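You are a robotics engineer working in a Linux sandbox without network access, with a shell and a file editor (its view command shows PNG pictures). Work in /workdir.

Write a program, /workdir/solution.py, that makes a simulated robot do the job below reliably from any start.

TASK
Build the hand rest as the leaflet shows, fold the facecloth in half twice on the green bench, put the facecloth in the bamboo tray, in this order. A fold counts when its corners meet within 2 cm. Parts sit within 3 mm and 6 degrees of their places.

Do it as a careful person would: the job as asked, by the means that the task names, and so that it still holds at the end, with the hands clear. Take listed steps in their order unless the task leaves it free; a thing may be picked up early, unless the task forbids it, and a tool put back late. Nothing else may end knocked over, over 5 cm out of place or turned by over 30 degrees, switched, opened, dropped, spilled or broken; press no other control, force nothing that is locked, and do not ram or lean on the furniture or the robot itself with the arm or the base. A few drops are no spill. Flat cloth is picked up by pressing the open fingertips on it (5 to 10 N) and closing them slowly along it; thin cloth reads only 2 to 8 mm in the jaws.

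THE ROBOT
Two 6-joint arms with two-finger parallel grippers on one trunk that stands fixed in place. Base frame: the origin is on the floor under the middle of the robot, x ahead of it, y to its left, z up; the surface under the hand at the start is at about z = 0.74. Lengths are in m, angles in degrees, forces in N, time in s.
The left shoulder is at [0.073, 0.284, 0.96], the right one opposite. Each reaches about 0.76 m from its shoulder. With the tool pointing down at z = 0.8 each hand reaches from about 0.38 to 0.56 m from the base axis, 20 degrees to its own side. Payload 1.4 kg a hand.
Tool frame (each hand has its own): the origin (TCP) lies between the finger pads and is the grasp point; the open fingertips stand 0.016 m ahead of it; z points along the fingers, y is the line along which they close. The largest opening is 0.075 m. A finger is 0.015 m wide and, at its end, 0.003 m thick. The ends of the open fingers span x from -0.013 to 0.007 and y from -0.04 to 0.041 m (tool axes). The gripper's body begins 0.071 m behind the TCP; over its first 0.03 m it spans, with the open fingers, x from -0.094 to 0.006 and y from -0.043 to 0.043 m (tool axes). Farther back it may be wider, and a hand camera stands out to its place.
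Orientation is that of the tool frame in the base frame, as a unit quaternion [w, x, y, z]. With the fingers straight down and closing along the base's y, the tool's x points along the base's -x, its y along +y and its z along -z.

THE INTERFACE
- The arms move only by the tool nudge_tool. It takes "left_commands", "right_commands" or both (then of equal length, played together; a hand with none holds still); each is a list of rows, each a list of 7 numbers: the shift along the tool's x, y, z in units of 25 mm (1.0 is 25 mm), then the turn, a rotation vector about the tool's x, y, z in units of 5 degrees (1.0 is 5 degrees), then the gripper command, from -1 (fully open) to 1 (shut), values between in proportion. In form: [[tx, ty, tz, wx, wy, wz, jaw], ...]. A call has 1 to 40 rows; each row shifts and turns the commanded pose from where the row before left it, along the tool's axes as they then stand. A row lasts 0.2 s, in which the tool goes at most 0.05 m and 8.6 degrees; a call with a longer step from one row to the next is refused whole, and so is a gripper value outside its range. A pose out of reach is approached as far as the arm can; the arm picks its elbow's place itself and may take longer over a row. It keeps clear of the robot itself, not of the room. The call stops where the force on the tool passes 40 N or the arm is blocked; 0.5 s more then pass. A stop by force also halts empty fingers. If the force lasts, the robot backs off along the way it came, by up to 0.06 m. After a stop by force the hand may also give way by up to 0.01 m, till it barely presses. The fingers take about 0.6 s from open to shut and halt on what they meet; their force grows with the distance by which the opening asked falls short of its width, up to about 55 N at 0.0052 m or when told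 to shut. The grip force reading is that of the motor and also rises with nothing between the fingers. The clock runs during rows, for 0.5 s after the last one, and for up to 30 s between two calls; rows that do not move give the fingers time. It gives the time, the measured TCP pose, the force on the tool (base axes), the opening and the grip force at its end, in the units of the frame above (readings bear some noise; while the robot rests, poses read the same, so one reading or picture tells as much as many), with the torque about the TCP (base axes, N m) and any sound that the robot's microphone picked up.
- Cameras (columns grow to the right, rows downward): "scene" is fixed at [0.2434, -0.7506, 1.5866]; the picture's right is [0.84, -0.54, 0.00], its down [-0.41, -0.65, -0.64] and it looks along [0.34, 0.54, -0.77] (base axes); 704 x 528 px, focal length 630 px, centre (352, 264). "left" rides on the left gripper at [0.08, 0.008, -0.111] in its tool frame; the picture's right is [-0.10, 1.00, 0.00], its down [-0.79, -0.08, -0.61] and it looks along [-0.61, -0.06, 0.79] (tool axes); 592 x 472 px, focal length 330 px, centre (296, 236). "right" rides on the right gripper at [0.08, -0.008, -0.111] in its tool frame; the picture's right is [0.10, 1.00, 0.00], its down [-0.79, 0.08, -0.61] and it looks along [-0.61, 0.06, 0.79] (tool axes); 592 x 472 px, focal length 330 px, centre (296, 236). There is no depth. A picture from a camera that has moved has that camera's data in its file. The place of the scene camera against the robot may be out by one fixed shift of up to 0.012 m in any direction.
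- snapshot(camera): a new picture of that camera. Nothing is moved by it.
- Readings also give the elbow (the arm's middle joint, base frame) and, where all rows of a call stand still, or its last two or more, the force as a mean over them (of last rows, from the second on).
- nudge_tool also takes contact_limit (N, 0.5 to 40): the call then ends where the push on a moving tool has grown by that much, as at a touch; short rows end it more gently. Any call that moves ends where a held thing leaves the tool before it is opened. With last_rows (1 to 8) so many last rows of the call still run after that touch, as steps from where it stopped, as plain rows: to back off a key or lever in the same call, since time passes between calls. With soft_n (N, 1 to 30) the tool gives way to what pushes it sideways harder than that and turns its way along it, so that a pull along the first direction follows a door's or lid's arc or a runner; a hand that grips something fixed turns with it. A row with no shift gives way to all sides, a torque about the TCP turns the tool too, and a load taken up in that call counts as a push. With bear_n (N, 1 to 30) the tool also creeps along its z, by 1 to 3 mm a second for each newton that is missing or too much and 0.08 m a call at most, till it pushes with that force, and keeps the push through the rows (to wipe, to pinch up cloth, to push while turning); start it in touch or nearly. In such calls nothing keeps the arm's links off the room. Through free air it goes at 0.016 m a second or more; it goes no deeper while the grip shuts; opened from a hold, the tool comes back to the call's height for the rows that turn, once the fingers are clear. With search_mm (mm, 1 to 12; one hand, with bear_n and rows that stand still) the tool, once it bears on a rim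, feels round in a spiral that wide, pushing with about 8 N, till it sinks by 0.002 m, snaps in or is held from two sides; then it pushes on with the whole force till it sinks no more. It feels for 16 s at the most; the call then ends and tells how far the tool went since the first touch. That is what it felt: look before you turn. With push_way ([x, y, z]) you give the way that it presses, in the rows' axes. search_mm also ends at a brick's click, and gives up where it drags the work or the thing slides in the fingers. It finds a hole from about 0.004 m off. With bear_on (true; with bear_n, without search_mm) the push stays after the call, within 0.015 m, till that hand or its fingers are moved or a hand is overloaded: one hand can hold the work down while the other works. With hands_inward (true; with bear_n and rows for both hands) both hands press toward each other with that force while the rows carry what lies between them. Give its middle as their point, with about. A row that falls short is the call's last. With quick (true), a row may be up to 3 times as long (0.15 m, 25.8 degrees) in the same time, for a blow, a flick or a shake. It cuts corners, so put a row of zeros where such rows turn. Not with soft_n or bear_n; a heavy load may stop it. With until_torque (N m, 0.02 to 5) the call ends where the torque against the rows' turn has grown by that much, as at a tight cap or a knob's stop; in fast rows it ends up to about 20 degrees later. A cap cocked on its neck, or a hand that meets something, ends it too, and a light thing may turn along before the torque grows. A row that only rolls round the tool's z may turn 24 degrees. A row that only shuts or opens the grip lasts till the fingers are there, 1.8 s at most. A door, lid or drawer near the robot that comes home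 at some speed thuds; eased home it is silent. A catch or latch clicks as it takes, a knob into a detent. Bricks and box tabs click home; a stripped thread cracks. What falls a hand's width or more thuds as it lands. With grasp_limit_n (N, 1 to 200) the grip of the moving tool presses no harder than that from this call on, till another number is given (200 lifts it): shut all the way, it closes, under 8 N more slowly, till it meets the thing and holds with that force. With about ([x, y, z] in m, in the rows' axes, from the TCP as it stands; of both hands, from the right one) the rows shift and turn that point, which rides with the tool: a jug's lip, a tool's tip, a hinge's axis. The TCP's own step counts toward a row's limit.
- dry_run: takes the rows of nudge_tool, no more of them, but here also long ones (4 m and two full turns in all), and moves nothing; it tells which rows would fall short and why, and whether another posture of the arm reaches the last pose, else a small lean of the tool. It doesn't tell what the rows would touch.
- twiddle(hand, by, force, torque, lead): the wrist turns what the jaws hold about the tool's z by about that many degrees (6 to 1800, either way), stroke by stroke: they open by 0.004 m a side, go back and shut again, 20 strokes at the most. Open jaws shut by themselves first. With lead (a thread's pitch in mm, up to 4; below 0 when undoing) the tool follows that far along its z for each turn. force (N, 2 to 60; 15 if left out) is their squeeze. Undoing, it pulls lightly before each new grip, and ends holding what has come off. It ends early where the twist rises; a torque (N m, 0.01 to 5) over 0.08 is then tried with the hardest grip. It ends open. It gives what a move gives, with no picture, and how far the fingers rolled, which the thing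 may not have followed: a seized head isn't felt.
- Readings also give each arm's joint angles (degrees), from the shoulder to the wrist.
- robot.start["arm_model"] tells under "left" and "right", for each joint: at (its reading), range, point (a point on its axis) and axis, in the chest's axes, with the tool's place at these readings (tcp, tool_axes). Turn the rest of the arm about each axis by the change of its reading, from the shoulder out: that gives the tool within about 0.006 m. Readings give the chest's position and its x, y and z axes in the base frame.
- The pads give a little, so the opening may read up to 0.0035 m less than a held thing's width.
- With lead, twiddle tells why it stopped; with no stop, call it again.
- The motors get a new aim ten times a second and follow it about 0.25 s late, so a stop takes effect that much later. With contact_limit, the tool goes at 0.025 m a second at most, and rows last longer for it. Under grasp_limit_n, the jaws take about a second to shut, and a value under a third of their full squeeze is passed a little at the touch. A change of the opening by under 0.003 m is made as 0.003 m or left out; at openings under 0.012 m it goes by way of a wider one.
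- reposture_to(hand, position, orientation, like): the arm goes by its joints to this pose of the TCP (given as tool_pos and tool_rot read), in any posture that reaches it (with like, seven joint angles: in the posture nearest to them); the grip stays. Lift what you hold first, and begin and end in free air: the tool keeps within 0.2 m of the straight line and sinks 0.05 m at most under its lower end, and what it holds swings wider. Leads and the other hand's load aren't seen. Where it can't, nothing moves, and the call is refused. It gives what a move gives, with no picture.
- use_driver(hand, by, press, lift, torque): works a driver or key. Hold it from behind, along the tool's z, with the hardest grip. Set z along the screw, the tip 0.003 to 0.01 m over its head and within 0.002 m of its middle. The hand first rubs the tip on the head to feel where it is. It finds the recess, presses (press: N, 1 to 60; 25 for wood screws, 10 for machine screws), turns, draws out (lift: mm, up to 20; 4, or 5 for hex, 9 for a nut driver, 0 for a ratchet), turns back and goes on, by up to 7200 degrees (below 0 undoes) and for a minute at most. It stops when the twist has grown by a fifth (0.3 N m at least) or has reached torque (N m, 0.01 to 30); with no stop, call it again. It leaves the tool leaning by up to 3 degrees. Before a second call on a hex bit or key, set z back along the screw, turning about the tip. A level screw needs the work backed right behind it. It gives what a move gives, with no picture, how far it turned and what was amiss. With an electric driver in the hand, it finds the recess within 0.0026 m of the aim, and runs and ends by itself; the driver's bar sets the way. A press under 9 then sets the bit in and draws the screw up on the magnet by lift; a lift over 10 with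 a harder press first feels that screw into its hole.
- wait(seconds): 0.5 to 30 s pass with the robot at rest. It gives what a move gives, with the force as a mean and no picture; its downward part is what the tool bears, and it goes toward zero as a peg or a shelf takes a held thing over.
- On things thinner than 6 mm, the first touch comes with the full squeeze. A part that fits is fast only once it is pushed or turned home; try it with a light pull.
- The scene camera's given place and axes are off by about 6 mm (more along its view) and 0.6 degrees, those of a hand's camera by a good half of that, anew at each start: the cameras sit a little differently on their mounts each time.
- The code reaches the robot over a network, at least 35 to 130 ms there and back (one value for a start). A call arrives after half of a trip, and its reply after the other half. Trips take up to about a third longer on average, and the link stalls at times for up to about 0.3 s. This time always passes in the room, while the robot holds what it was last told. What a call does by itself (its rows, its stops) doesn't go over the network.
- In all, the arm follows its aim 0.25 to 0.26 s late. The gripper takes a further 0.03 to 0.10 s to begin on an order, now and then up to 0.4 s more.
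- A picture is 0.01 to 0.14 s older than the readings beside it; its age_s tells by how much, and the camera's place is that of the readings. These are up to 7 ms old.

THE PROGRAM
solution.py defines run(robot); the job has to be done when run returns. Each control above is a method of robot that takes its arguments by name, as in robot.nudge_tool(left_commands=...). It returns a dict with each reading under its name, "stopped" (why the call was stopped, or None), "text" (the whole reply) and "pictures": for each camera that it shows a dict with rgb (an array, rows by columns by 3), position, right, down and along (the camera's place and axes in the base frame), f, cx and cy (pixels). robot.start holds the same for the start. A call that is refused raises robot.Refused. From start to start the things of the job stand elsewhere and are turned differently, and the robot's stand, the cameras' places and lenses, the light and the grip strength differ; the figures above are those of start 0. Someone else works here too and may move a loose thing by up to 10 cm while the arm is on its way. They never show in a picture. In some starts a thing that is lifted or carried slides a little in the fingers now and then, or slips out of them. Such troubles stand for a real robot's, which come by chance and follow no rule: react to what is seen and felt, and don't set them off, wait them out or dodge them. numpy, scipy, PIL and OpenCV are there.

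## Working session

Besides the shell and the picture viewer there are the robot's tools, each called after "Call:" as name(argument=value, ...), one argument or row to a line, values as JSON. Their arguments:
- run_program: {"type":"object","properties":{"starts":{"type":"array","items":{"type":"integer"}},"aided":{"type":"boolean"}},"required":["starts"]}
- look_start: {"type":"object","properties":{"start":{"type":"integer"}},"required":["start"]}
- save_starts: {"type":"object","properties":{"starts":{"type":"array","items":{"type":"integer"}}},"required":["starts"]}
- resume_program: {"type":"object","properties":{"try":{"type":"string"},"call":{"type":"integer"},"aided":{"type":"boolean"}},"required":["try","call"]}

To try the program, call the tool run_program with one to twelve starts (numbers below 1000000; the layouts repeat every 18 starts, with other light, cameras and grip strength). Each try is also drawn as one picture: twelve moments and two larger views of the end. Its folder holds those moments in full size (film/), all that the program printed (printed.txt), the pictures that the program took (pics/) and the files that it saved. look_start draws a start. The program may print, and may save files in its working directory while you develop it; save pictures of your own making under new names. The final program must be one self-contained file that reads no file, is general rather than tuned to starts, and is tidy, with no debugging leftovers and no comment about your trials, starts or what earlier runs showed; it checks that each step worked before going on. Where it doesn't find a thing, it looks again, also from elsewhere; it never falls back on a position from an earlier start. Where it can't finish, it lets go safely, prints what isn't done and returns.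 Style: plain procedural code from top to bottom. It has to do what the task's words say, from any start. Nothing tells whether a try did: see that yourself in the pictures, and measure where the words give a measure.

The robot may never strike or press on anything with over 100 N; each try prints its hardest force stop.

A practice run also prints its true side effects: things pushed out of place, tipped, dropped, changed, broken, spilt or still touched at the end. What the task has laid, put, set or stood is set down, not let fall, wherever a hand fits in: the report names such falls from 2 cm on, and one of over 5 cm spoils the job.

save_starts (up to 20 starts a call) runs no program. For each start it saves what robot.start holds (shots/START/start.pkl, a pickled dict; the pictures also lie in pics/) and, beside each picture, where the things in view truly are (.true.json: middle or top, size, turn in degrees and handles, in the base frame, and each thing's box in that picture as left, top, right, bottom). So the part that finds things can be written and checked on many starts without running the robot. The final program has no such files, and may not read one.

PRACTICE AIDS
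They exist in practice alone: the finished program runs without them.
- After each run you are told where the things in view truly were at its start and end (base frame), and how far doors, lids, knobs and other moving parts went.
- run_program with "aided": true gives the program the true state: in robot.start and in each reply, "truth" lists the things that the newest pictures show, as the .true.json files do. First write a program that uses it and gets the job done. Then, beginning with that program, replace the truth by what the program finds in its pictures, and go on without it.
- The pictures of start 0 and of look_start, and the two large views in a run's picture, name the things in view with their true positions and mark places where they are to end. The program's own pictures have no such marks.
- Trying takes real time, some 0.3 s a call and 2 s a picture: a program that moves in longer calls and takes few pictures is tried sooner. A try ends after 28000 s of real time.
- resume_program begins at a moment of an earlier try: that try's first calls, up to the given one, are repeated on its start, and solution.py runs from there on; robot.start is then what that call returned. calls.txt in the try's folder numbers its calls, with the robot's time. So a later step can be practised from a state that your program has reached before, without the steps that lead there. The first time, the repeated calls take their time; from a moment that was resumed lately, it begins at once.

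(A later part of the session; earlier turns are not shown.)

```bash
cd /workdir && cat src/i_handle.py
```

```text
# ---------------------------------------------------------------- handling the cloth

SIDE = 0.298
STIFFNESS = np.array([80.0, 80.0, 80.0, 10.0, 10.0, 10.0])
QUARTERS = np.array([[-1, -1, 0], [1, -1, 0], [1, 1, 0], [-1, 1, 0]]) / 2
INSET = 0.022
# How to pinch: the fingers' opening, the inner one's depth beyond the usual, the tool's tilt, the fingertips' height and push,
# the share of the opening by which the hand goes inward while it closes, and the bounds of an opening that shows a good hold.
PINCH = dict(width=0.04, deeper=-0.003, tilt=7, above=0.0, force=7, draw=0.3, least=0.001, most=0.02)
BOTH_LAYERS = dict(PINCH, width=0.046, deeper=0.006, tilt=12, draw=0.45, least=0.0029)
ALL_LAYERS = dict(PINCH, width=0.062, deeper=0.018, tilt=16, draw=0.55, least=0.006, sink=0.9, force=6)
TOP_LAYER, LAYER = dict(PINCH, deeper=0.008, tilt=0), 0.005
# How far on and how high a corner goes while the cloth that hangs from it is laid out.
TRAIL = ((-0.02, 0.385), (0.05, 0.35), (0.11, 0.305), (0.19, 0.225), (0.26, 0.135), (0.35, 0.02))
SIDES = dict(left=(1, 3), right=(-1, 0))
# The way each tool faces when it peels a corner, so that its wrist can then turn the corner over.
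FACING = dict(left=way(0), right=way(90))


def tips(T):
    return apply(T, [0, 0, TIP])


def leaning(hand, p, heading, pitch=0.0, roll=0.0):
    """The fingertips at p, the tool leaning outward as little as the arm needs."""
    outward = heading_of(p - S["arm"][hand]["base"])
    upright = down_pose(p, outward + np.clip(wrap(heading - outward), -105, 105), pitch, roll)[:3, :3]
    best = (-np.inf, None)
    for lean in [*range(0, 61, 2), *range(-2, -21, -2)]:
        R = turn(way(outward - 90), lean) @ upright
        T = frame(R, p - TIP * R[:, 2])
        best = min(best, (slack(hand, T), T), key=lambda option: -option[0])
        if best[0] >= 6:
            break
    return best[1]


def bother(hand, p, *attitude):
    """Cost of having the fingertips at p: a tool that has to lean (at the bench it may not), little reach or little room left."""
    T = leaning(hand, p, *attitude) if p[2] > BENCH_Z else down_pose(p, *attitude) @ frame(np.eye(3), -TIP * UP)
    lean = np.degrees(np.linalg.norm(offset(T, down_pose(p, *attitude))[3:]))
    lacks = 0.035 - gap_to(apply(T, OPEN_GRIPPER), *rest_box()), 0.014 - room_for(shifted(T, 0.017 * UP), 0.046)
    return lean ** 2 / 30 + 10 * max(0, 6 + 2 * (p[2] <= BENCH_Z) - slack(hand, T)) + 3000 * np.maximum(lacks, 0).sum()


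def strain(hand, points):
    """How awkward it is for a hand to have its fingertips at these places."""
    r, z = np.linalg.norm((np.asarray(points) - S["arm"][hand]["base"])[..., :2], axis=-1), np.asarray(points)[..., 2] - BENCH_Z
    lean = np.maximum(r - 0.47 + 2 * z * z, 0) * 215 * (1 - z)
    return lean ** 2 / 30 + 3000 * np.maximum(0.26 - r, 0) + 3000 * np.maximum(0.23 - np.asarray(points)[..., 0], 0)


def beyond(points, T, size):
    """How far these places lie outside the footprint of a box."""
    return (np.abs(apply(inverse(T), points)[..., :2]) - np.array(size[:2]) / 2).max(-1)


def crowding(points):
    """Cost of cloth at these places (the last but one axis) for lying off the free bench or near other things."""
    at = cells(points)
    inside = sample(cv2.distanceTransform(S["free"], cv2.DIST_L2, 3) * MAP_STEP, at, nearest=True)
    lacks = [0.025 - inside, 0.035 - sample(S["distance"], at), 0.035 - beyond(points, tray(), TRAY_SIZE),
             0.08 - beyond(points, seat_pose(BRIDGE), SIZE["bridge"])]
    return 5000 * np.maximum(lacks, 0).max(-1).sum(0) + 60 * (inside == 0).sum(-1)


def squares():
    """Corners of many places for the spread cloth (near right, far right, far left, near left) and the cost of each."""
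    xs, ys, yaws = (a.ravel() for a in np.meshgrid(np.arange(0.3, 0.56, 0.01), np.arange(-0.2, 0.5, 0.01), np.arange(-45, 6, 5)))
    turns = Rotation.from_rotvec(np.outer(np.radians(yaws), UP)).as_matrix()
    corners = np.einsum("nij,kj->nki", turns, SIDE * QUARTERS) + np.column_stack([xs, ys, 0 * xs + CLOTH_Z])[:, None]
    cost = crowding(np.concatenate([corners + s * (np.roll(corners, 1, 1) - corners) for s in (0, 0.25, 0.5, 0.75)], 1))
    cost += 2000 * np.maximum(0.26 - corners[:, :, 0], 0).sum(1) + 2 * strain("right", corners[:, 0]) + 2 * np.maximum(yaws, 0)
    return corners, cost + strain("right", corners[:, :2]).sum(1) + strain("left", corners[:, 2:]).sum(1)


def four_corners(cloth):
    """The outline's outermost points along the two crossed lines on which it is longest, counterclockwise."""
    reach = cloth["outline"] @ np.array([way(heading) for heading in range(0, 360, 2)]).T
    first = reach.max(0).reshape(4, -1).sum(0).argmax()
    return cloth["outline"][reach.argmax(0)[first::45]]


def room_for(T, width):
    """How far the gripper at T keeps from the bench and all that stands on it."""
    at = apply(T, gripper_points(width))
    return min(clearance(at, obstacles()), (sample(S["distance"], cells(at)) + 0.2 * (at[:, 2] - BENCH_Z)).min() - 0.025)


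def plan_pinch(hand, corner, inward, swing, leeway=10, grip=PINCH, beside=None, toward=None):
    """Cost and pose of the best way to set one fingertip on the cloth's corner and the other, lower one outside it on the bench.
    swing: degrees between the way inward and that of the closing; beside: the other hand's pose; toward: a side for the tool to face."""
    spot = corner + (0.026 + 0.005 * abs(swing) / 45) * inward + grip["deeper"] * way(heading_of(inward) + swing)
    tilt, plans = np.radians(grip["tilt"]), []
    for off in (d for d in range(-leeway, leeway + 1, 10) if abs(swing + d) < 56):
        closing = heading_of(inward) + swing + off
        p = np.array([*spot[:2], BENCH_Z + grip["above"]]) + grip["width"] / 2 * (np.sin(tilt) * UP - np.cos(tilt) * way(closing))
        for heading in (closing + 90, closing - 90):
            for pitch in range(-25, 41, 5) if toward is None or way(heading) @ toward > 0 else ():
                R = turn(way(closing - 90), grip["tilt"]) @ down_pose(p, heading, pitch)[:3, :3]
                T = frame(R, p - TIP * R[:, 2])
                reach = min(slack(hand, T), *[slack(hand, shifted(T, v)) + 3 for v in (0.06 * UP, grip["draw"] * grip["width"] * way(closing))])
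                plans.append((off * off / 60 + abs(pitch) + 15 * max(0, 8 - reach) + 0.03 * abs(joints(hand, T)[0][5]), T))
    best = (np.inf, None)
    for cost, T in sorted(plans, key=lambda plan: plan[0]):
        if cost < best[0]:
            room = room_for(shifted(T, 0.017 * UP), grip["width"] + 0.01)
            if beside is not None:
                room = min(room, *[apart({hand: shifted(T, lift * UP), other(hand): beside}) + 0.002 for lift in (0, 0.03, 0.07)])
            best = min(best, (cost + 1e4 * max(0, 0.012 - room), T), key=lambda plan: plan[0])
    return best


def apart(poses):
    """The gap between the two arms."""
    clouds = []
    for hand, T in poses.items():
        links, axes = joint_axes(hand, T)
        parts = ((apply(T, gripper_points(0.045)), 0.01), (walk(links[2:5], 0.03)[0], 0.05), (walk(links[1:3], 0.03)[0], 0.07),
                 (links[4] - np.outer([0.025, 0.05], axes[4]), 0.06))
        clouds.append(np.vstack([np.column_stack([points, np.full(len(points), radius)]) for points, radius in parts]))
    a, b = clouds
    return (np.linalg.norm(a[:, None, :3] - b[:, :3], axis=2) - a[:, None, 3] - b[:, 3]).min()


def hover(hand, T):
    """Go above a pinch and look."""
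    above = leaning(hand, tips(T) + 0.07 * UP, heading_of(-T[:3, 0]))
    travel(hand, shifted(T, 0.07 * UP) if slack(hand, shifted(T, 0.07 * UP)) > 0 else above, width=MAX_OPENING, speed=0.25)
    return look(hand)


def outermost(view, p, inward, reach=0.05, margin=0.0):
    """The cloth's outermost point near p in this picture; None if the cloth does not end there, or within margin of what is hidden."""
    cloth = cloth_in(chart(view))
    if not cloth:
        return None
    off = cloth["outline"] - p
    best = cloth["outline"][(off @ inward + 0.25 * np.linalg.norm(off, axis=1) + 9 * (np.linalg.norm(off, axis=1) > reach)).argmin()]
    cut_off = (np.linalg.norm(cloth["hidden"] - best, axis=1) < margin).any()
    return best if np.linalg.norm(best - p) < reach - 0.005 and not cut_off else None


def pressing(hand, force):
    """The command under which the soft arm's fingertips exert this force on top of what they do, without moving."""
    points, axes = joint_axes(hand, pose(hand))
    torques = (np.cross(tips(pose(hand)) - points, force) * axes).sum(1)
    return bent(hand, S["aim"][hand], torques / STIFFNESS)


def push(hand):
    return S["now"][hand + "_contact_force"][2]


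def touch(hand, T):
    """Come down on T till the fingertips bear lightly; gives the command under which they would just not, or None if they do not get there."""
    for height in (0.025, 0.012, 0.010):
        if height > 0.01 or np.linalg.norm((tips(here(hand)) - tips(T))[:2]) > 0.002:
            correct(hand, shifted(T, height * UP))
    if np.linalg.norm(tips(here(hand)) - tips(T)) > 0.03:
        return None
    free, sag = push(hand), inverse(pose(hand)) @ S["aim"][hand]
    for step in ((tips(here(hand)) - tips(T))[2] + 0.002, 0.005, 0.005, 0.006, 0.006, 0.006):
        before = pose(hand)[2, 3]
        move(hand, shifted(S["aim"][hand], -step * UP), speed=0.04)
        if push(hand) > max(free, 0) + 1.5 and before - pose(hand)[2, 3] < step - 0.0025:
            break
    return pose(hand) @ sag


def close_in_place(hand, closing, grip):
    """Close the fingers by stages, so that the inner one stays where it pins the layers and only the outer one slides."""
    def inner(width):
        return tips(pose(hand)) + width / 2 * pose(hand)[:3, 1] * np.sign(pose(hand)[:3, 1] @ closing)
    widths, spot = np.linspace(grip["width"], 0.013, 8), inner(grip["width"])
    lead = pressing(hand, closing * [1, 1, 0])
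    for before, width in zip(widths, widths[1:]):
        goal = shifted(lead, (spot - inner(width)) * [1, 1, 0] - grip["sink"] * (before - width) * closing[2] * UP)
        play({hand: [blend(S["aim"][hand], goal, 0.7), goal]}, {hand: [(before + width) / 2, width]})
        lead = S["aim"][hand]
        log('   stage', round(1000 * width), mm(inner(width) - spot), S['now'][hand + '_contact_force'], opening(hand), round(np.degrees(np.arcsin(abs(pose(hand)[2, 1]))), 1))  #dev
        if S.get('staged') and round(1000 * width) in S['staged']: cshow('stage')  #dev


def pinch(hand, T, inward, grip):
    """Press the open fingertips on the cloth, close them slowly and lift a little; True if the cloth is held.
    Meanwhile the hand goes inward and sinks, so that the outer finger slides along the bench."""
    closing, width, force = T[:3, 1] * np.sign(T[:3, 1] @ inward), grip["width"], grip["force"]
    slide = width * (grip["draw"] * closing * [1, 1, 0] - 0.3 * closing[2] * UP)
    S["jaw"][hand] = width
    unloaded = touch(hand, T)
    if unloaded is None:
        return False
    log('  touched', hand, mm(tips(here(hand)) - tips(T)), round(push(hand), 1))  #dev
    S.setdefault('touch', {})[hand] = (here(hand), grip, force, S['truth'], inward)  #dev
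    light, touched, lacking = S["aim"][hand], pose(hand), force - push(hand)
    if lacking > 0:
        move(hand, pressing(hand, -max(lacking, 1.5) * UP), speed=0.04)
    elif lacking < -2:
        light = blend(unloaded, light, force / push(hand))
        move(hand, light, speed=0.04)
    if "sink" in grip:
        close_in_place(hand, closing, grip)
    else:
        stages = np.linspace(0, 1, 8)[1:]
        play({hand: [shifted(S["aim"][hand], s * slide) for s in stages]}, {hand: width * (1 - stages)})
    set_jaws(hand, 0.0)
    log('  shut', hand, mm(tips(here(hand)) - tips(T)), S['now'][hand + '_contact_force'], opening(hand))  #dev
    if opening(hand) > grip["most"]:
        move(hand, shifted(light, pose(hand)[:3, 3] - touched[:3, 3]), speed=0.05)
        return False
    if opening(hand) < 0.003 and grip["tilt"] < 11 and not grip["above"]:
        feel_bench(hand, BENCH_Z + 0.001)
    eased = shifted(light, pose(hand)[:3, 3] - touched[:3, 3])
    move(hand, eased, shifted(eased, 0.01 * UP), speed=0.05)
    return opening(hand) > grip["least"]


def holds_cloth(hand):
    return opening(hand) > 0.001


def escape(hand, path):
    """How far each of these commands has to give way, aside or upward, to keep the gripper off the hand rest, and which way."""
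    clouds, (B, size) = [apply(true_pose(hand, T), gripper_points(0.05)) for T in path], rest_box()
    tip = apply(inverse(B), tips(path[np.argmin([gap_to(cloud, B, size) for cloud in clouds])]))
    aside = B[:3, :3] @ unit((tip - np.clip(tip, -np.array(size) / 2, np.array(size) / 2)) * [1, 1, 0])
    return min((([next((d for d in np.arange(0, 0.15, 0.003) if gap_to(cloud + d * v, B, size) > 0.014), 0.15) for cloud in clouds], v)
                for v in (aside, UP)), key=lambda option: max(option[0]))


def glide(legs, speed, widths=None):
    """Move the hands through their commanded poses, giving way wherever a gripper would come near the hand rest."""
    paths = route(legs, speed)
    for hand, path in paths.items():
        needs, away = escape(hand, path)
        if max(needs): log('  STEERED', hand, mm([max(needs), needs[-1]]), away.round(1))  #dev
        rows = np.arange(len(path))
        shifts = np.minimum((needs - 0.008 * np.abs(rows - rows[:, None])).max(1), 0.008 * (rows + 1))
        paths[hand] = [shifted(T, d * away) for T, d in zip(path, shifts)]
    return play(paths, widths and {hand: np.linspace(*widths[hand], len(path)) for hand, path in paths.items()})


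def let_go(hands, onward=(0, 0, 0), sweep_by=0.015, width=0.04):
    """Open the fingers and lift them off the cloth; onward: the way in which the held edge is to fall."""
    if not hands:
        return
    aims = {hand: true_pose(hand, S["aim"][hand]) for hand in hands}
    aside = {hand: T[:3, 1] * np.sign(T[:3, 1] @ onward) for hand, T in aims.items()}

    def moved(hand, more=0.0):
        shift = width / 2 * aside[hand] * [1, 1, np.sign(aside[hand][2])] + more
        return reading_for(hand, within_reach(hand, shifted(aims[hand], shift)))
    glide({hand: [moved(hand)] for hand in hands}, 0.04, {hand: np.maximum([0.012, width], S["jaw"][hand]) for hand in hands})
    cshow('opened')  #dev
    glide({hand: [moved(hand, sweep_by * np.array(onward) + z * UP) for z in (0.02, 0.065)] for hand in hands}, 0.07)
    for hand in hands:
        rise(hand, aims[hand][2, 3] + 0.04 - here(hand)[2, 3])


def make_room(poses):
    """The commands for these poses, with two tools tilted away from each other about their fingertips as far as the arms need."""
    best = {hand: reading_for(hand, T) for hand, T in poses.items()}
    if len(poses) < 2:
        return best
    across = np.cross(UP, tips(poses["left"]) - tips(poses["right"]))
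    for tilt, axis in ((tilt, axis) for tilt in range(3, 25, 3) for axis in (across, way(180))):
< truncated lines 270-303 >
...for hand, p in places.items() if holds_cloth(hand)], default=0)
        if height > 0.03:
            ahead = np.clip(0.5 - max(p[0] for p in places.values()), 0, 0.8 * height)
            carry({hand: [(np.array([p[0] + s * ahead, p[1], CLOTH_Z + z]), facing(hand)) for s, z in ((0.4, 0.8 * height), (1, 0.02))]
                   for hand, p in places.items()})
    let_go(hands)


def facing(hand):
    """The heading of a hand's tool, were it stood upright."""
    R = here(hand)[:3, :3]
    return heading_of(-Rotation.align_vectors([-UP], [R[:, 2]])[0].as_matrix() @ R[:, 0])


def target_for(corners, inertia=1500):
    """The square to spread the cloth on, as a place for each of its corners; inertia weighs the way there."""
    places, cost = squares()
    ways = np.array([((places - np.roll(corners, -k, 0)) ** 2).sum((1, 2)) for k in range(4)])
    total = cost + inertia * ways.min(0)
    for _ in range(12):
        best = total.argmin()
        if plan_pair(places[best])[0] < 50:
            break
        total += 15 * (np.linalg.norm(places - places[best], axis=2).max(1) < 0.035)
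    log('target', places[best].mean(0)[:2], 'cost', round(cost[best]), 'of', round(cost.min()))  #dev
    return np.roll(places[best], ways[:, best].argmin(), 0)


def seize(hand, corner, inward, swings, leeway=10, grip=PINCH, beside=None, toward=None):
    """Find a corner of the cloth from above and pinch it, trying each swing in turn.
    Gives by how much this hand saw it off the given place, or None if it holds nothing."""
    off = np.zeros(3)
    for swing, (harder, steeper) in zip(swings, ((0, 0), (2, 3), (2, -2))):
        tried = dict(grip, force=grip["force"] + harder, tilt=grip["tilt"] + steeper)

        def plan():
            return plan_pinch(hand, corner + off, inward, swing, leeway, tried, None if beside is None else shifted(beside, off), toward)
        cost, T = plan()
        seen = outermost(hover(hand, T), corner + off, inward) if cost < 200 else None
        log('  seize', hand, round(cost), None if seen is None else mm(seen - corner)[:2])  #dev
        if seen is None:
            break
        T, off = shifted(T, seen - corner - off), seen - corner
        if room_for(shifted(T, 0.017 * UP), grip["width"]) < 0.008 or slack(hand, T) < 3:
            cost, T = plan()
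            log('  replanned', round(cost))  #dev
        if cost < 130:
            if pinch(hand, T, way(heading_of(inward) + swing), tried):
                return off
            let_go([hand], -inward, 0.0)
    return None


def stroke(hand, start, end, layers=1):
    """Fingertip places and headings along a straight stroke over the bench."""
    points = [(start + s * (end - start)) * [1, 1, 0] + (BENCH_Z + LAYER * layers - 0.002) * UP for s in np.linspace(0, 1, 5)]
    return [(p, heading_of(p - S["arm"][hand]["base"])) for p in points]


def stroke_cost(hand, start, end):
    return sum(bother(hand, *stop) for stop in stroke(hand, start, end)[::2])


def pull(hand, start, end, layers=1):
    """Set the shut fingertips on the cloth and slide it along the bench."""
    park(other(hand))
    poses = [leaning(hand, *stop) for stop in stroke(hand, start, end, layers)]
    travel(hand, leaning(hand, tips(poses[0]) + 0.07 * UP, heading_of(-poses[0][:3, 0])), width=0.0, speed=0.25)
    if touch(hand, poses[0]) is not None:
        press = (S["aim"][hand] - reading_for(hand, poses[0]))[2, 3] - 0.002
        glide({hand: [shifted(reading_for(hand, T), press * UP) for T in poses]}, 0.07)
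        log('  pulled', hand, mm(press * UP)[2], mm(tips(here(hand)) - end), S['now'][hand + '_contact_force'])  #dev
    rise(hand, 0.05)


def spot_on(cloth, corner, margin=0.018):
    """The place nearest to a corner that lies well on the cloth."""
    spots = places(np.argwhere(cv2.erode(cloth["mask"], disc(margin)))[:, ::-1])
    return spots[np.linalg.norm(spots - corner, axis=1).argmin()] if len(spots) else cloth["middle"]


def dragged(cloth, start, shift):
    """How the cloth moves as a whole when it is drawn along at one place."""
    T = np.eye(4)
    for _ in range(5):
        p, arm = apply(T, start), T[:3, :3] @ (start - cloth["middle"])
        R = turn(UP, np.degrees(np.cross(arm, shift / 5)[2] / (arm @ arm + cloth["area"] / 6)))
        T = frame(R, p + shift / 5 - R @ p) @ T
    return T


def shove(cloth, fault, layers=1):
    """Draw the cloth along by its leading edge so that fault, a cost of the way it moves, gets least; gives where it then lies."""
    plans, rim = [], cloth["outline"][::len(cloth["outline"]) // 16]
    for outward in range(0, 360, 30):
        start = spot_on(cloth, cloth["middle"] + 0.3 * way(outward), 0.018 + 0.004 * layers)
        for shift in (length * way(outward + swing) for length in (0.04, 0.08, 0.13) for swing in (-75, -50, -25, 0, 25, 50, 75)):
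            T = dragged(cloth, start, shift)
            plans.append((fault(T) + 100 * np.linalg.norm(shift), T, start, start + shift))
    best = (np.inf,)
    for cost, T, start, end in sorted(plans, key=lambda plan: plan[0])[:60]:
        cost += crowding(apply(T, rim)) / 2 if cost < best[0] else 0
        for hand in HANDS if cost < best[0] else ():
            best = min(best, (cost + stroke_cost(hand, start, end) / 8, T, hand, start, end), key=lambda plan: plan[0])
    log('shove', round(fault(np.eye(4))), '->', round(fault(best[1])), round(best[0]), best[2], best[3][:2].round(2), best[4][:2].round(2))  #dev
    pull(*best[2:], layers)
    return apply(best[1], cloth["middle"])


def axes_of(corners):
    """The directions ahead and to the left along the sides of a four-cornered piece."""
    ahead, left = corners[1] + corners[2] - corners[0] - corners[3], corners[2] + corners[3] - corners[0] - corners[1]
    ahead = unit(unit(ahead) + np.cross(unit(left), UP))
    return ahead, np.cross(UP, ahead)


def in_order(corners, ahead=-20):
    """The corners as near right, far right, far left and near left."""
    return max((np.roll(corners, k, 0) for k in range(4)), key=lambda c: axes_of(c)[0] @ way(ahead))


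def plan_pair(corners):
    """Cost of pinching the two near corners from the front, and the right hand's pose for it."""
    ahead, left = axes_of(corners)
    guess = leaning("right", corners[0] + INSET * left, heading_of(left), 20)
    first, T = plan_pinch("left", corners[3], unit(ahead - left), 45, beside=guess, toward=left)
    second, T = plan_pinch("right", corners[0], unit(ahead + left), -45, beside=T)
    log('pair', round(first), round(second), 'yaw', round(heading_of(ahead)))  #dev
    return first + second, T


def seize_pair(corners, swings, beside, **options):
    """Pinch both near corners; gives by how much each hand saw its own off its place, or None with both hands empty.
    beside: where the second hand is going to be; options: how each hand is to pinch, in the order of the hands."""
    ahead, left = axes_of(corners)
    offs = {}
    park(list(options)[1])
    for hand in options:
        side, near = SIDES[hand]
        off = seize(hand, corners[near], unit(ahead - side * left), side * np.array(swings), beside=beside, **options[hand])
        if off is None:
            return let_go(list(offs), -ahead, 0.0)
        offs[hand], beside = off, shifted(here(hand), -off)
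    return offs


def twist(hand, inward, goal):
    """The turn of a hand that brings the finger that stood inward on the cloth to the side of goal."""
    closing = here(hand)[:3, 1]
    return wrap(heading_of(goal) - heading_of(closing * np.sign(closing @ inward)))


def lay_out(square, width, twists, offs):
    """Lift the cloth by the two held corners till it hangs free, and lay it out on the square."""
    ahead, left = axes_of(square)
    rise, lay = {}, {}
    for hand, (side, _) in SIDES.items():
        start, heading, middle = tips(here(hand)), facing(hand), square.mean(0) + side * width / 2 * left + offs.get(hand, 0) / 2
        outward = heading_of(middle - S["arm"][hand]["base"])
        turned = np.clip(wrap(heading - outward) + twists[hand], -110, 110) - wrap(heading - outward)
        pitch = -10 * side * way(heading + turned) @ left
        top = middle - 0.185 * ahead + 0.305 * UP
        rise[hand] = [(start + (top - start) * [s ** 2, s ** 2, s], heading + s * turned, pitch) for s in np.linspace(0, 1, 7)[1:]]
        lay[hand] = [(middle + s * ahead + z * UP, heading + turned, pitch)
                     for s, z in ((-0.165, 0.28), (-0.115, 0.255), (-0.07, 0.225), (-0.01, 0.165), (0.045, 0.105), (0.1, 0.045), (0.135, 0.008))]
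        log('  turn', hand, round(heading), round(turned))  #dev
    if carry(rise, 0.12) or any(map(holds_cloth, HANDS)) and tips(here("left"))[2] > CLOTH_Z + 0.15:
        cshow('hung')  #dev
        if carry(lay, 0.1):
            return let_go(HANDS, ahead)
    set_down(HANDS)


def hang_and_lay(corners):
    """Pinch the cloth's near corners and lay it out anew; gives where it then lies."""
    (ahead, left), square = axes_of(corners), in_order(target_for(corners, 0))
    offs = seize_pair(corners, (45, 0, -45), plan_pair(corners)[1], left={}, right={})
    if not offs:
        return corners.mean(0)
    cshow('gripped')  #dev
    width = min(np.linalg.norm(corners[0] - corners[3]) + 0.01, SIDE) - 2 * INSET - 0.004
    lay_out(square, width, {hand: twist(hand, ahead - side * left, axes_of(square)[0]) for hand, (side, _) in SIDES.items()}, offs)
    return square.mean(0)


def is_flat(cloth, corners):
    """Whether the cloth is spread, with both of its near corners free."""
    size, near = np.sqrt(cloth["area"]), corners[[0, 3]]
    log('shape', mm(np.linalg.norm(corners - np.roll(corners, 1, 0), axis=1)[:3]), mm(np.linalg.norm(near - cloth["middle"], axis=1)), 'area', round(size * 1000))  #dev
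    return size > SIDE - 0.009 and np.linalg.norm(near[0] - near[1]) > size - 0.012 and np.linalg.norm(near - cloth["middle"], axis=1).min() > 0.2


def stretch(cloth, corners):
    """Draw the corner that most needs it outward; gives where the cloth then lies."""
    goals, plans = target_for(corners), []
    for corner, goal, weight in zip(corners, goals, (1, 0.3, 0.3, 1)):
        inward, start = unit(cloth["middle"] - corner), spot_on(cloth, corner)
        need = weight * ((corner - goal) @ inward + 0.5 * np.linalg.norm(goal - corner))
        for hand in HANDS:
            cost = stroke_cost(hand, start, start + goal - corner) / 8000 + 0.01 * (hand != nearest_hand(cloth["middle"]))
            plans.append((cost - need, hand, start, start + goal - corner))
    log('pull', [round(1000 * p[0]) for p in plans], *[np.round(x[:2], 2) for x in min(plans, key=lambda plan: plan[0])[2:]])  #dev
    pull(*min(plans, key=lambda plan: plan[0])[1:])
    return (cloth["middle"] + goals.mean(0)) / 2


def present(cloth, corners):
    """Move the cloth as a whole so that a long side of it lies where both hands can take it; gives where it then lies."""
    square, sides = in_order(target_for(corners, 0)), []
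    goal, along = (square[0] + square[3]) / 2 + 0.02 * axes_of(square)[0], heading_of(square[0] - square[3])
    for turned in (np.roll(corners, k, 0) for k in range(4)):
        middle, side = (turned[0] + turned[3]) / 2, turned[0] - turned[3]
        there = (turned - middle) @ turn(UP, along - heading_of(side)).T + goal
        sides.append((min(plan_pair(there)[0], 200) - 1000 * min(np.linalg.norm(side), 0.26), middle, side))

    def fault(T):
        return min(cost + 700 * np.linalg.norm(apply(T, middle) - goal) + abs(wrap(heading_of(T[:3, :3] @ side) - along)) for cost, middle, side in sides)
    return shove(cloth, fault)


def peel(hand, corner, inward, layers, beside=None):
    """Pinch only the top layer at a corner of the folded cloth, trying anew where the hold is too thick; True if something is held."""
    top = dict(TOP_LAYER, above=LAYER * layers, most=0.0044)
    grips = [top, dict(top, deeper=0.022, force=5), dict(top, width=0.03, force=4), dict(top, most=0.02)] if layers > 1 else [PINCH] * 2
    for grip in grips:
        held = seize(hand, corner, inward, (0,), 40, grip, beside, FACING[hand]) is not None
        log('PEEL', hand, layers, grips.index(grip), held, opening(hand)); cshow('peeled')  #dev
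        if held:
            break
    return held


def shake_out(hand, cloth):
    """Hang the cloth by the top layer of a corner, so that it falls open, and lay it out; gives where it then lies."""
    corners = in_order(four_corners(cloth))
    corner = corners[SIDES[hand][1]]
    park(other(hand))
    log('SHAKE')  #dev
    if not peel(hand, corner, unit(cloth["middle"] - corner), 2):
        return cloth["middle"]
    square = in_order(target_for(corners, 0))
    start, near = tips(here(hand)), square[SIDES[hand][1]]
    onward = unit(square.mean(0) - near)
    path = [start + [0, 0, 0.1], (start + near) / 2 + 0.3 * UP] + [near + s * onward + z * UP for s, z in TRAIL]
    if carry({hand: [(p, facing(hand)) for p in path]}, 0.13):
        let_go([hand], onward)
    else:
        set_down([hand])
    return square.mean(0)


def reopen(cloth, layers):
    """Take the two uppermost corners of the strip or the packet, one in each hand, and lay the cloth out; gives where it then lies."""
    corners = box_of(cloth)
    (ahead, left), square = axes_of(corners), in_order(target_for(corners, 0))
    corner, face, aside = (corners[0], 1, 0.2 * left) if layers == 2 else (corners[1], -1, 0.14 * left - 0.11 * ahead)
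    inward = unit(left + face * ahead)
    park("right")
    log('REOPEN', layers)  #dev
    if not peel("left", corner, inward, layers):
        return cloth["middle"]
    start, twists = tips(here("left")), dict(left=twist("left", inward, left) + 90 * face)
    path = [(start + s * aside + z * UP, facing("left")) for s, z in ((0.05, 0.04), (0.4, 0.09), (1, 0.08))]
    if carry({"left": path}) and peel("right", corner, inward, layers - 1, here("left")):
        lay_out(square, SIDE - 2 * INSET - 0.015, dict(twists, right=twist("right", inward, face * ahead)), {})
        return square.mean(0)
    set_down(["left"])
    return cloth["middle"]


def peeling_cost(corners):
    ahead, left = axes_of(corners)
    return max(plan_pinch(hand, corners[1], unit(left - ahead), 0, 30, dict(TOP_LAYER, above=4 * LAYER), None, FACING[hand])[0] for hand in HANDS)


def fetch(cloth, cost_of, bearable):
    """Slide the packet till the cost of working on it, which goes by its corners, is bearable; gives the cloth."""
    for _ in range(2):
        corners = box_of(cloth)
        log('  fetch', round(cost_of(corners)))  #dev
        if cost_of(corners) < bearable:
            break
        shifts = [np.array([x, y, 0]) for x in (0, -0.05, -0.1) for y in (-0.08, -0.04, 0, 0.04)]
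        goals = corners + min(shifts, key=lambda shift: cost_of(corners + shift) + 300 * np.linalg.norm(shift))
        cloth = survey(shove(cloth, lambda T: 2000 * np.linalg.norm(apply(T, corners) - goals, axis=1).mean(), 4))
    return cloth
```

```bash
cd /workdir && cat exp/t21.py; cat exp/queue.txt; cat build.sh
```

```text
def layers(tag):
    snap('scene', tag); c = cloth()
    if not c: return log('L', tag, 'unseen')
    E = np.array(c['own_corners']) * 1000
    if 'order' not in S:
        order = np.argsort(E[:, 2])
        S['order'] = order if abs(order[0] - order[2]) == 2 else order[[0, 1, 3, 2]]
    s = np.linalg.norm((E - np.roll(E, 1, 0))[:, :2], axis=1).max(); E = E[S['order']]
    log('L %-8s' % tag, ' '.join('(%3d %3d %3d)' % tuple(e) for e in E - [*E[0, :2], 740]), 'sides %d' % s, E[0, :2].round(), 'o%.1f' % (1000 * opening('right')))
    return s

def run(robot):
    S['pending'] = robot; S['now'] = robot.start
    P = next_params()
    globals()['cshow'] = lambda *a: None
    hand = 'right'; corners = box_of(S['cloth']); ahead, left = axes_of(corners)
    ALL_LAYERS.update(dict(width=0.062, deeper=0.018, tilt=16, sink=0.9, force=6), **P.get('grip', {}))
    layers('start')
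    for k in range(P.get('n', 2)):
        hold = find_hold(hover(hand, plan_hold(hand, corners)[1]), frame(turn(UP, heading_of(ahead)), corners[1]))
        cost, T, pitch = plan_hold(hand, corners, hold)
        log('P pitch', round(pitch), round(cost))
        if cost > 200 or not pinch(hand, T, left, ALL_LAYERS): break
        layers('pinched')
        start, h, r = tips(here(hand)), heading_of(ahead), P['roll']
        hp = pitch + P.get('dpitch', 0)
        onward, stops = stops_for(frame(turn(UP, h), corners.mean(0) - 0.005 * ahead), pitch, 15)
        if P.get('low'):
            carry({hand: [(start + 0.02 * left + 0.05 * UP, h, pitch, 15), (start + 0.02 * left + 0.05 * UP + 0.05 * onward, h, pitch, 15)]}, 0.07)
            layers('raised')
            carry({hand: [(start + 0.08 * onward, h, pitch, 15)]}, 0.07)
        else:
            top = stops[0][0]
            carry({hand: [(start + (top - start) * s, h, pitch + s * (hp - pitch), 15 + s * (r - 15)) for s in (0.33, 0.67, 1.0)]}, 0.1)
            layers('hang'); snap(hand, 'hang')
            shares = P.get('shares', (1, 1, 1, 0.8, 0.5, 0.2, 0))
            stops = [(p, h, pitch + s * (hp - pitch), 15 + s * (r - 15)) for (p, *_), s in zip(stops, shares)]
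            carry({hand: stops}, 0.07)
        layers('laid'); snap(hand, 'held')
        let_go([hand], onward, 0.0)
        move(hand, shifted(S['aim'][hand], 0.03 * UP))
        if layers('tried') > 32 or P.get('low'): break
#!/bin/bash
# usage: build.sh exp/file.py  -> solution.py = library + dev helpers + experiment
cd /workdir
cat src/[a-y]_*.py src/z_dev.py "$1" > solution.py && python3 -c "import ast;ast.parse(open('solution.py').read())"
python3 exp/undefined.py solution.py
```

```bash
cd /workdir && cat src/z_dev.py; cat exp/t25.py; sed -n 268,306p src/i_handle.py
```

```text
# ---------------------------------------------------------------- dev only
import pickle, time, os
np.set_printoptions(precision=4, suppress=True, linewidth=200)
NAME = {'leg': 'brass leg', 'bridge': 'walnut bridge', 'cushion': 'wrist cushion'}

def truth(name, key='centre'):
    return [t for t in S.get('truth') or [] if t['name'] == NAME.get(name, name) and key in t]

def tframe(t): return frame(turn(UP, t['yaw']), t['centre'])

def log(*a):
    with open('log.txt', 'a') as f: print(f"[{S['now']['t']:6.1f}]", *a, file=f)

def slim(r): return {k: v for k, v in r.items() if k not in ('pictures', 'truth', 'arm_model')}

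class Spy:
    def __init__(self, robot):
        self.r = robot; self.Refused = robot.Refused; self.start = robot.start; self.n = 0
        if 'arm_model' not in self.start:
            self.start = dict(self.start, arm_model=pickle.load(open('/workdir/shots/0/start.pkl', 'rb'))['arm_model'])
    def snapshot(self, camera):
        r = self.r.snapshot(camera=camera); self.n += 1
        if 'truth' in r: S['truth'] = r['truth']
        import inspect as _inspect
        tag = S.pop('tag', None) or [f.function for f in _inspect.stack(0)[1:] if f.function not in ('look', 'snap', '<listcomp>', '<dictcomp>')][0]
        keep = {k: S[k] for k in S if k not in ('robot', 'now', 'truth', 'arm', 'views')}
        p = dict(r['pictures'][camera]); p['rgb'] = np.asarray(p['rgb'], np.uint8)
        pickle.dump(dict(pic=p, cam=camera, tag=tag, truth=r.get('truth'), now=slim(S['now']), S=keep), open(f'snap_{self.n:03d}_{camera}_{tag}.pkl', 'wb'))
        return r
    def __getattr__(self, name):
        def call(**kw):
            r = getattr(self.r, name)(**kw)
            with open('calls.pkl', 'ab') as f: pickle.dump(dict(name=name, kw=kw, reply=slim(r), aim=dict(S['aim'])), f)
            return r
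        return call

def snap(cam, tag=''):
    S['tag'] = tag
    return S['robot'].snapshot(camera=cam)['pictures'][cam]

def dev_begin(robot):
    spy = Spy(robot); begin(spy); S['truth'] = robot.start.get('truth')

def show(tag, hand):
    r = S['now']
    D = inverse(S['aim'][hand]) @ pose(hand)
    log(f"{tag:10s} {hand[0]} p={here(hand)[:3,3] if 'x' in S else pose(hand)[:3,3]} err={((pose(hand)[:3,3]-S['aim'][hand][:3,3])*1000).round(1)} rot={np.degrees(rotvec(D[:3,:3])).round(1)} F={r[hand+'_contact_force']} open={r[hand+'_opening']} ff={r[hand+'_finger_force']} stop={r['stopped']}")

def mm(x): return (np.array(x) * [1000, 1000, 1000, 57.3, 57.3, 57.3][:len(x)]).round(1)

def in_tray(kind):
    t = truth('bamboo tray')
    if not t: return []
    T = tframe(t[0])
    return [(mm(apply(inverse(T), p['centre'])).tolist(), round(wrap(p['yaw'] - t[0]['yaw'], 180)), p.get('tilt')) for p in truth(kind)]

def off_truth(kind, T):
    t = truth('bamboo tray')
    if not t or not truth(kind): return ''
    mine = apply(inverse(tray()), T[:3, 3])
    return 'err ' + str(mm(min((mine - apply(inverse(tframe(t[0])), p['centre']) for p in truth(kind)), key=np.linalg.norm)))

def cloth():
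    t = truth('facecloth')
    return t[0] if t else None

def cshow(tag, cam='scene'):
    if not S.get('truth'): return
    snap(cam, tag); c = cloth()
    if c:
        C = np.array(c['own_corners'])
        log('TRUTH', tag, 'open', c.get('lies_open'), 'top', c.get('top_z'), (C * 1000).round().astype(int).tolist(), 'sides', (np.linalg.norm(C - np.roll(C, -1, 0), axis=1) * 1000).round().astype(int).tolist(), {k: v for k, v in c.items() if k not in ('name', 'box', 'corners', 'centre', 'top_z', 'own_corners', 'lies_open')} or '')
    return c

def prepare(robot):
    dev_begin(robot); start_filter(S['robot'].start)
    S.update(loose=[], glimpsed=[], mistaken=[], built={}, bamboo={}, bench=0, cloth=None, pulls=0)
    view = find_tray(S['robot'].start); note_parts(view); first = view['hand']
    note_bench(chart(view))
    park(first)
    meet_tray(other(first))
    return first

def log_cut(reply):
    import re
    why = re.findall(r'\(row \d+: ([^)]*)\)', reply['text'])[:1] or str(reply['stopped'])[:90]
    if 'force on the tool changed' not in str(why) and S.get('cut') != str(why)[:25] + str(int(reply['t'] / 8)):
        S['cut'] = str(why)[:25] + str(int(reply['t'] / 8)); log('  cut short:', why)

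def revive(robot, folder, t=None):
    import glob
    dev_begin(robot)
    rs = [pickle.load(open(f, 'rb')) for f in sorted(glob.glob('/workdir/runs/' + folder + '/snap_*'))]
    r = [r for r in rs if r['now']['t'] <= S['now']['t'] + 0.3][-1]
    S.update(r['S']); S['truth'] = r['truth']

def vlog(*a):
    if S.get('verbose'): log(*a)

def next_params():
    L = open('/workdir/exp/queue.txt').read().splitlines()
    open('/workdir/exp/queue.txt', 'w').write('\n'.join(L[1:]))
    P = eval('dict(' + L[0] + ')'); revive(P.pop('robot', None) or S['pending'], P['src']); log('PARAMS', L[0])
    return P

def box_log(c):
    log('BOX', mm(np.linalg.norm(box_of(c) - np.roll(box_of(c), 1, 0), axis=1)[:2]), round(c['area'], 4))

def dev_group():
    pass

def layers(tag):
    snap('scene', tag); c = cloth()
    if not c: return log('L', tag, 'unseen')
    E = np.array(c['own_corners']) * 1000
    if 'order' not in S:
        order = np.argsort(E[:, 2])
        S['order'] = order if abs(order[0] - order[2]) == 2 else order[[0, 1, 3, 2]]
    s = np.linalg.norm((E - np.roll(E, 1, 0))[:, :2], axis=1).max(); E = E[S['order']]
    log('L %-8s' % tag, ' '.join('(%3d %3d %3d)' % tuple(e) for e in E - [*E[0, :2], 740]), 'sides %d' % s, E[0, :2].round(), 'o%.1f' % (1000 * opening('right')))
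    return s

def run(robot):
    S['pending'] = robot; S['now'] = robot.start
    P = next_params()
    globals()['cshow'] = lambda *a: None
    global HOLD
    hand = 'right'; corners = box_of(S['cloth']); ahead, left = axes_of(corners); mid = corners.mean(0)
    ALL_LAYERS.update(dict(width=0.072, deeper=0.024, tilt=14, sink=0.9, force=8), **P.get('grip', {}))
    layers('start'); E0 = np.array(cloth()['own_corners']).mean(0)
    move('left', shifted(S['aim']['left'], [0.0, 0.15, -0.05]), speed=0.25)
    globals()['park'] = lambda hand: None
    pull('right', mid - 0.043 * ahead, mid - 0.15 * ahead, 4); layers('near')
    corners = np.roll(corners + (np.array(cloth()['own_corners']).mean(0) - E0) * [1, 1, 0], -1, 0)
    ahead, left = axes_of(corners); HOLD = P.get('hold', 0.105)
    for k in range(P.get('n', 1)):
        view = hover(hand, plan_hold(hand, corners)[1]); F = frame(turn(UP, heading_of(ahead)), corners[1] - HOLD * ahead)
        side = border(cloth_in(chart(view, CLOTH_Z + 0.008)), F, -90, -0.03, 0.03)
        hold = apply(F, [0, -side[0], 0])
        cost, T, pitch = plan_hold(hand, corners, hold)
        log('P pitch', round(pitch), round(cost), side, hold, np.array(cloth()['own_corners'])[:, 0])
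        if cost > 200 or not pinch(hand, T, left, ALL_LAYERS): break
        layers('pinched')
        start, h = tips(here(hand)), heading_of(ahead)
        onward, stops = stops_for(frame(turn(UP, h), corners.mean(0) + 0.03 * ahead - 0.02 * left), pitch, 15)
        top = stops[1][0]
        carry({hand: [(start + (top - start) * s, h, pitch, 15) for s in (0.33, 0.67, 1.0)]}, 0.1)
        layers('hang')
        carry({hand: stops[1:]}, 0.07)
        layers('laid')
        let_go([hand], onward, 0.0)
        move(hand, shifted(S['aim'][hand], 0.03 * UP))
        if layers('tried') > 32: break
        corners = corners + 0.03 * ahead - 0.02 * left
    across = np.cross(UP, tips(poses["left"]) - tips(poses["right"]))
    for tilt, axis in ((tilt, axis) for tilt in range(3, 25, 3) for axis in (across, way(180))):
        if apart(best) > 0.006:
            break
        turns = {hand: turn(axis, SIDES[hand][0] * tilt) for hand in HANDS}
        tilted = {hand: frame(turns[hand], tips(T) - turns[hand] @ tips(T)) @ T for hand, T in poses.items()}
        best = max(best, {hand: reading_for(hand, T if slack(hand, T) > 2 else poses[hand]) for hand, T in tilted.items()}, key=apart)
    if tilt > 3: log('  room', tilt, round(1000 * apart(best)))  #dev
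    return best


def stand(hand, p, *attitude):
    """The pose for a stop on the way, moved off the hand rest if need be."""
    T = leaning(hand, p, *attitude)
    (need,), away = escape(hand, [reading_for(hand, T)])
    if need: log('  MOVED', hand, mm([need]), away.round(1))  #dev
    return leaning(hand, p + need * away, *attitude) if need else T


def carry(paths, speed=0.1):
    """Take the fingertips of each hand through its places, each with the tool's attitude; True if all went well.
    A place that an arm does not reach is left out."""
    stages = [make_room({hand: stand(hand, *stop) for hand, stop in zip(paths, stops)}) for stops in zip(*paths.values())]
    while stages:
        reply = glide({hand: [stage[hand] for stage in stages] for hand in paths}, speed)
        gaps = [sum(np.linalg.norm(tips(stage[hand]) - tips(pose(hand))) for hand in paths) for stage in stages]
        stages = stages[np.argmin(gaps) + 1:] if reply["short"] and all(map(holds_cloth, paths)) else []
    arrived = all(np.linalg.norm(tips(here(hand)) - path[-1][0]) < 0.04 for hand, path in paths.items())
    return arrived and not reply["stopped"] and all(map(holds_cloth, paths))


def set_down(hands):
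    """Lower what is held to the bench, drawing it away from the bench's near edge, and let it go."""
    for _ in range(2):
        places = {hand: tips(here(hand)) for hand in hands}
        height = max([p[2] - CLOTH_Z for hand, p in places.items() if holds_cloth(hand)], default=0)
        if height > 0.03:
            ahead = np.clip(0.5 - max(p[0] for p in places.values()), 0, 0.8 * height)
            carry({hand: [(np.array([p[0] + s * ahead, p[1], CLOTH_Z + z]), facing(hand)) for s, z in ((0.4, 0.8 * height), (1, 0.02))]
```

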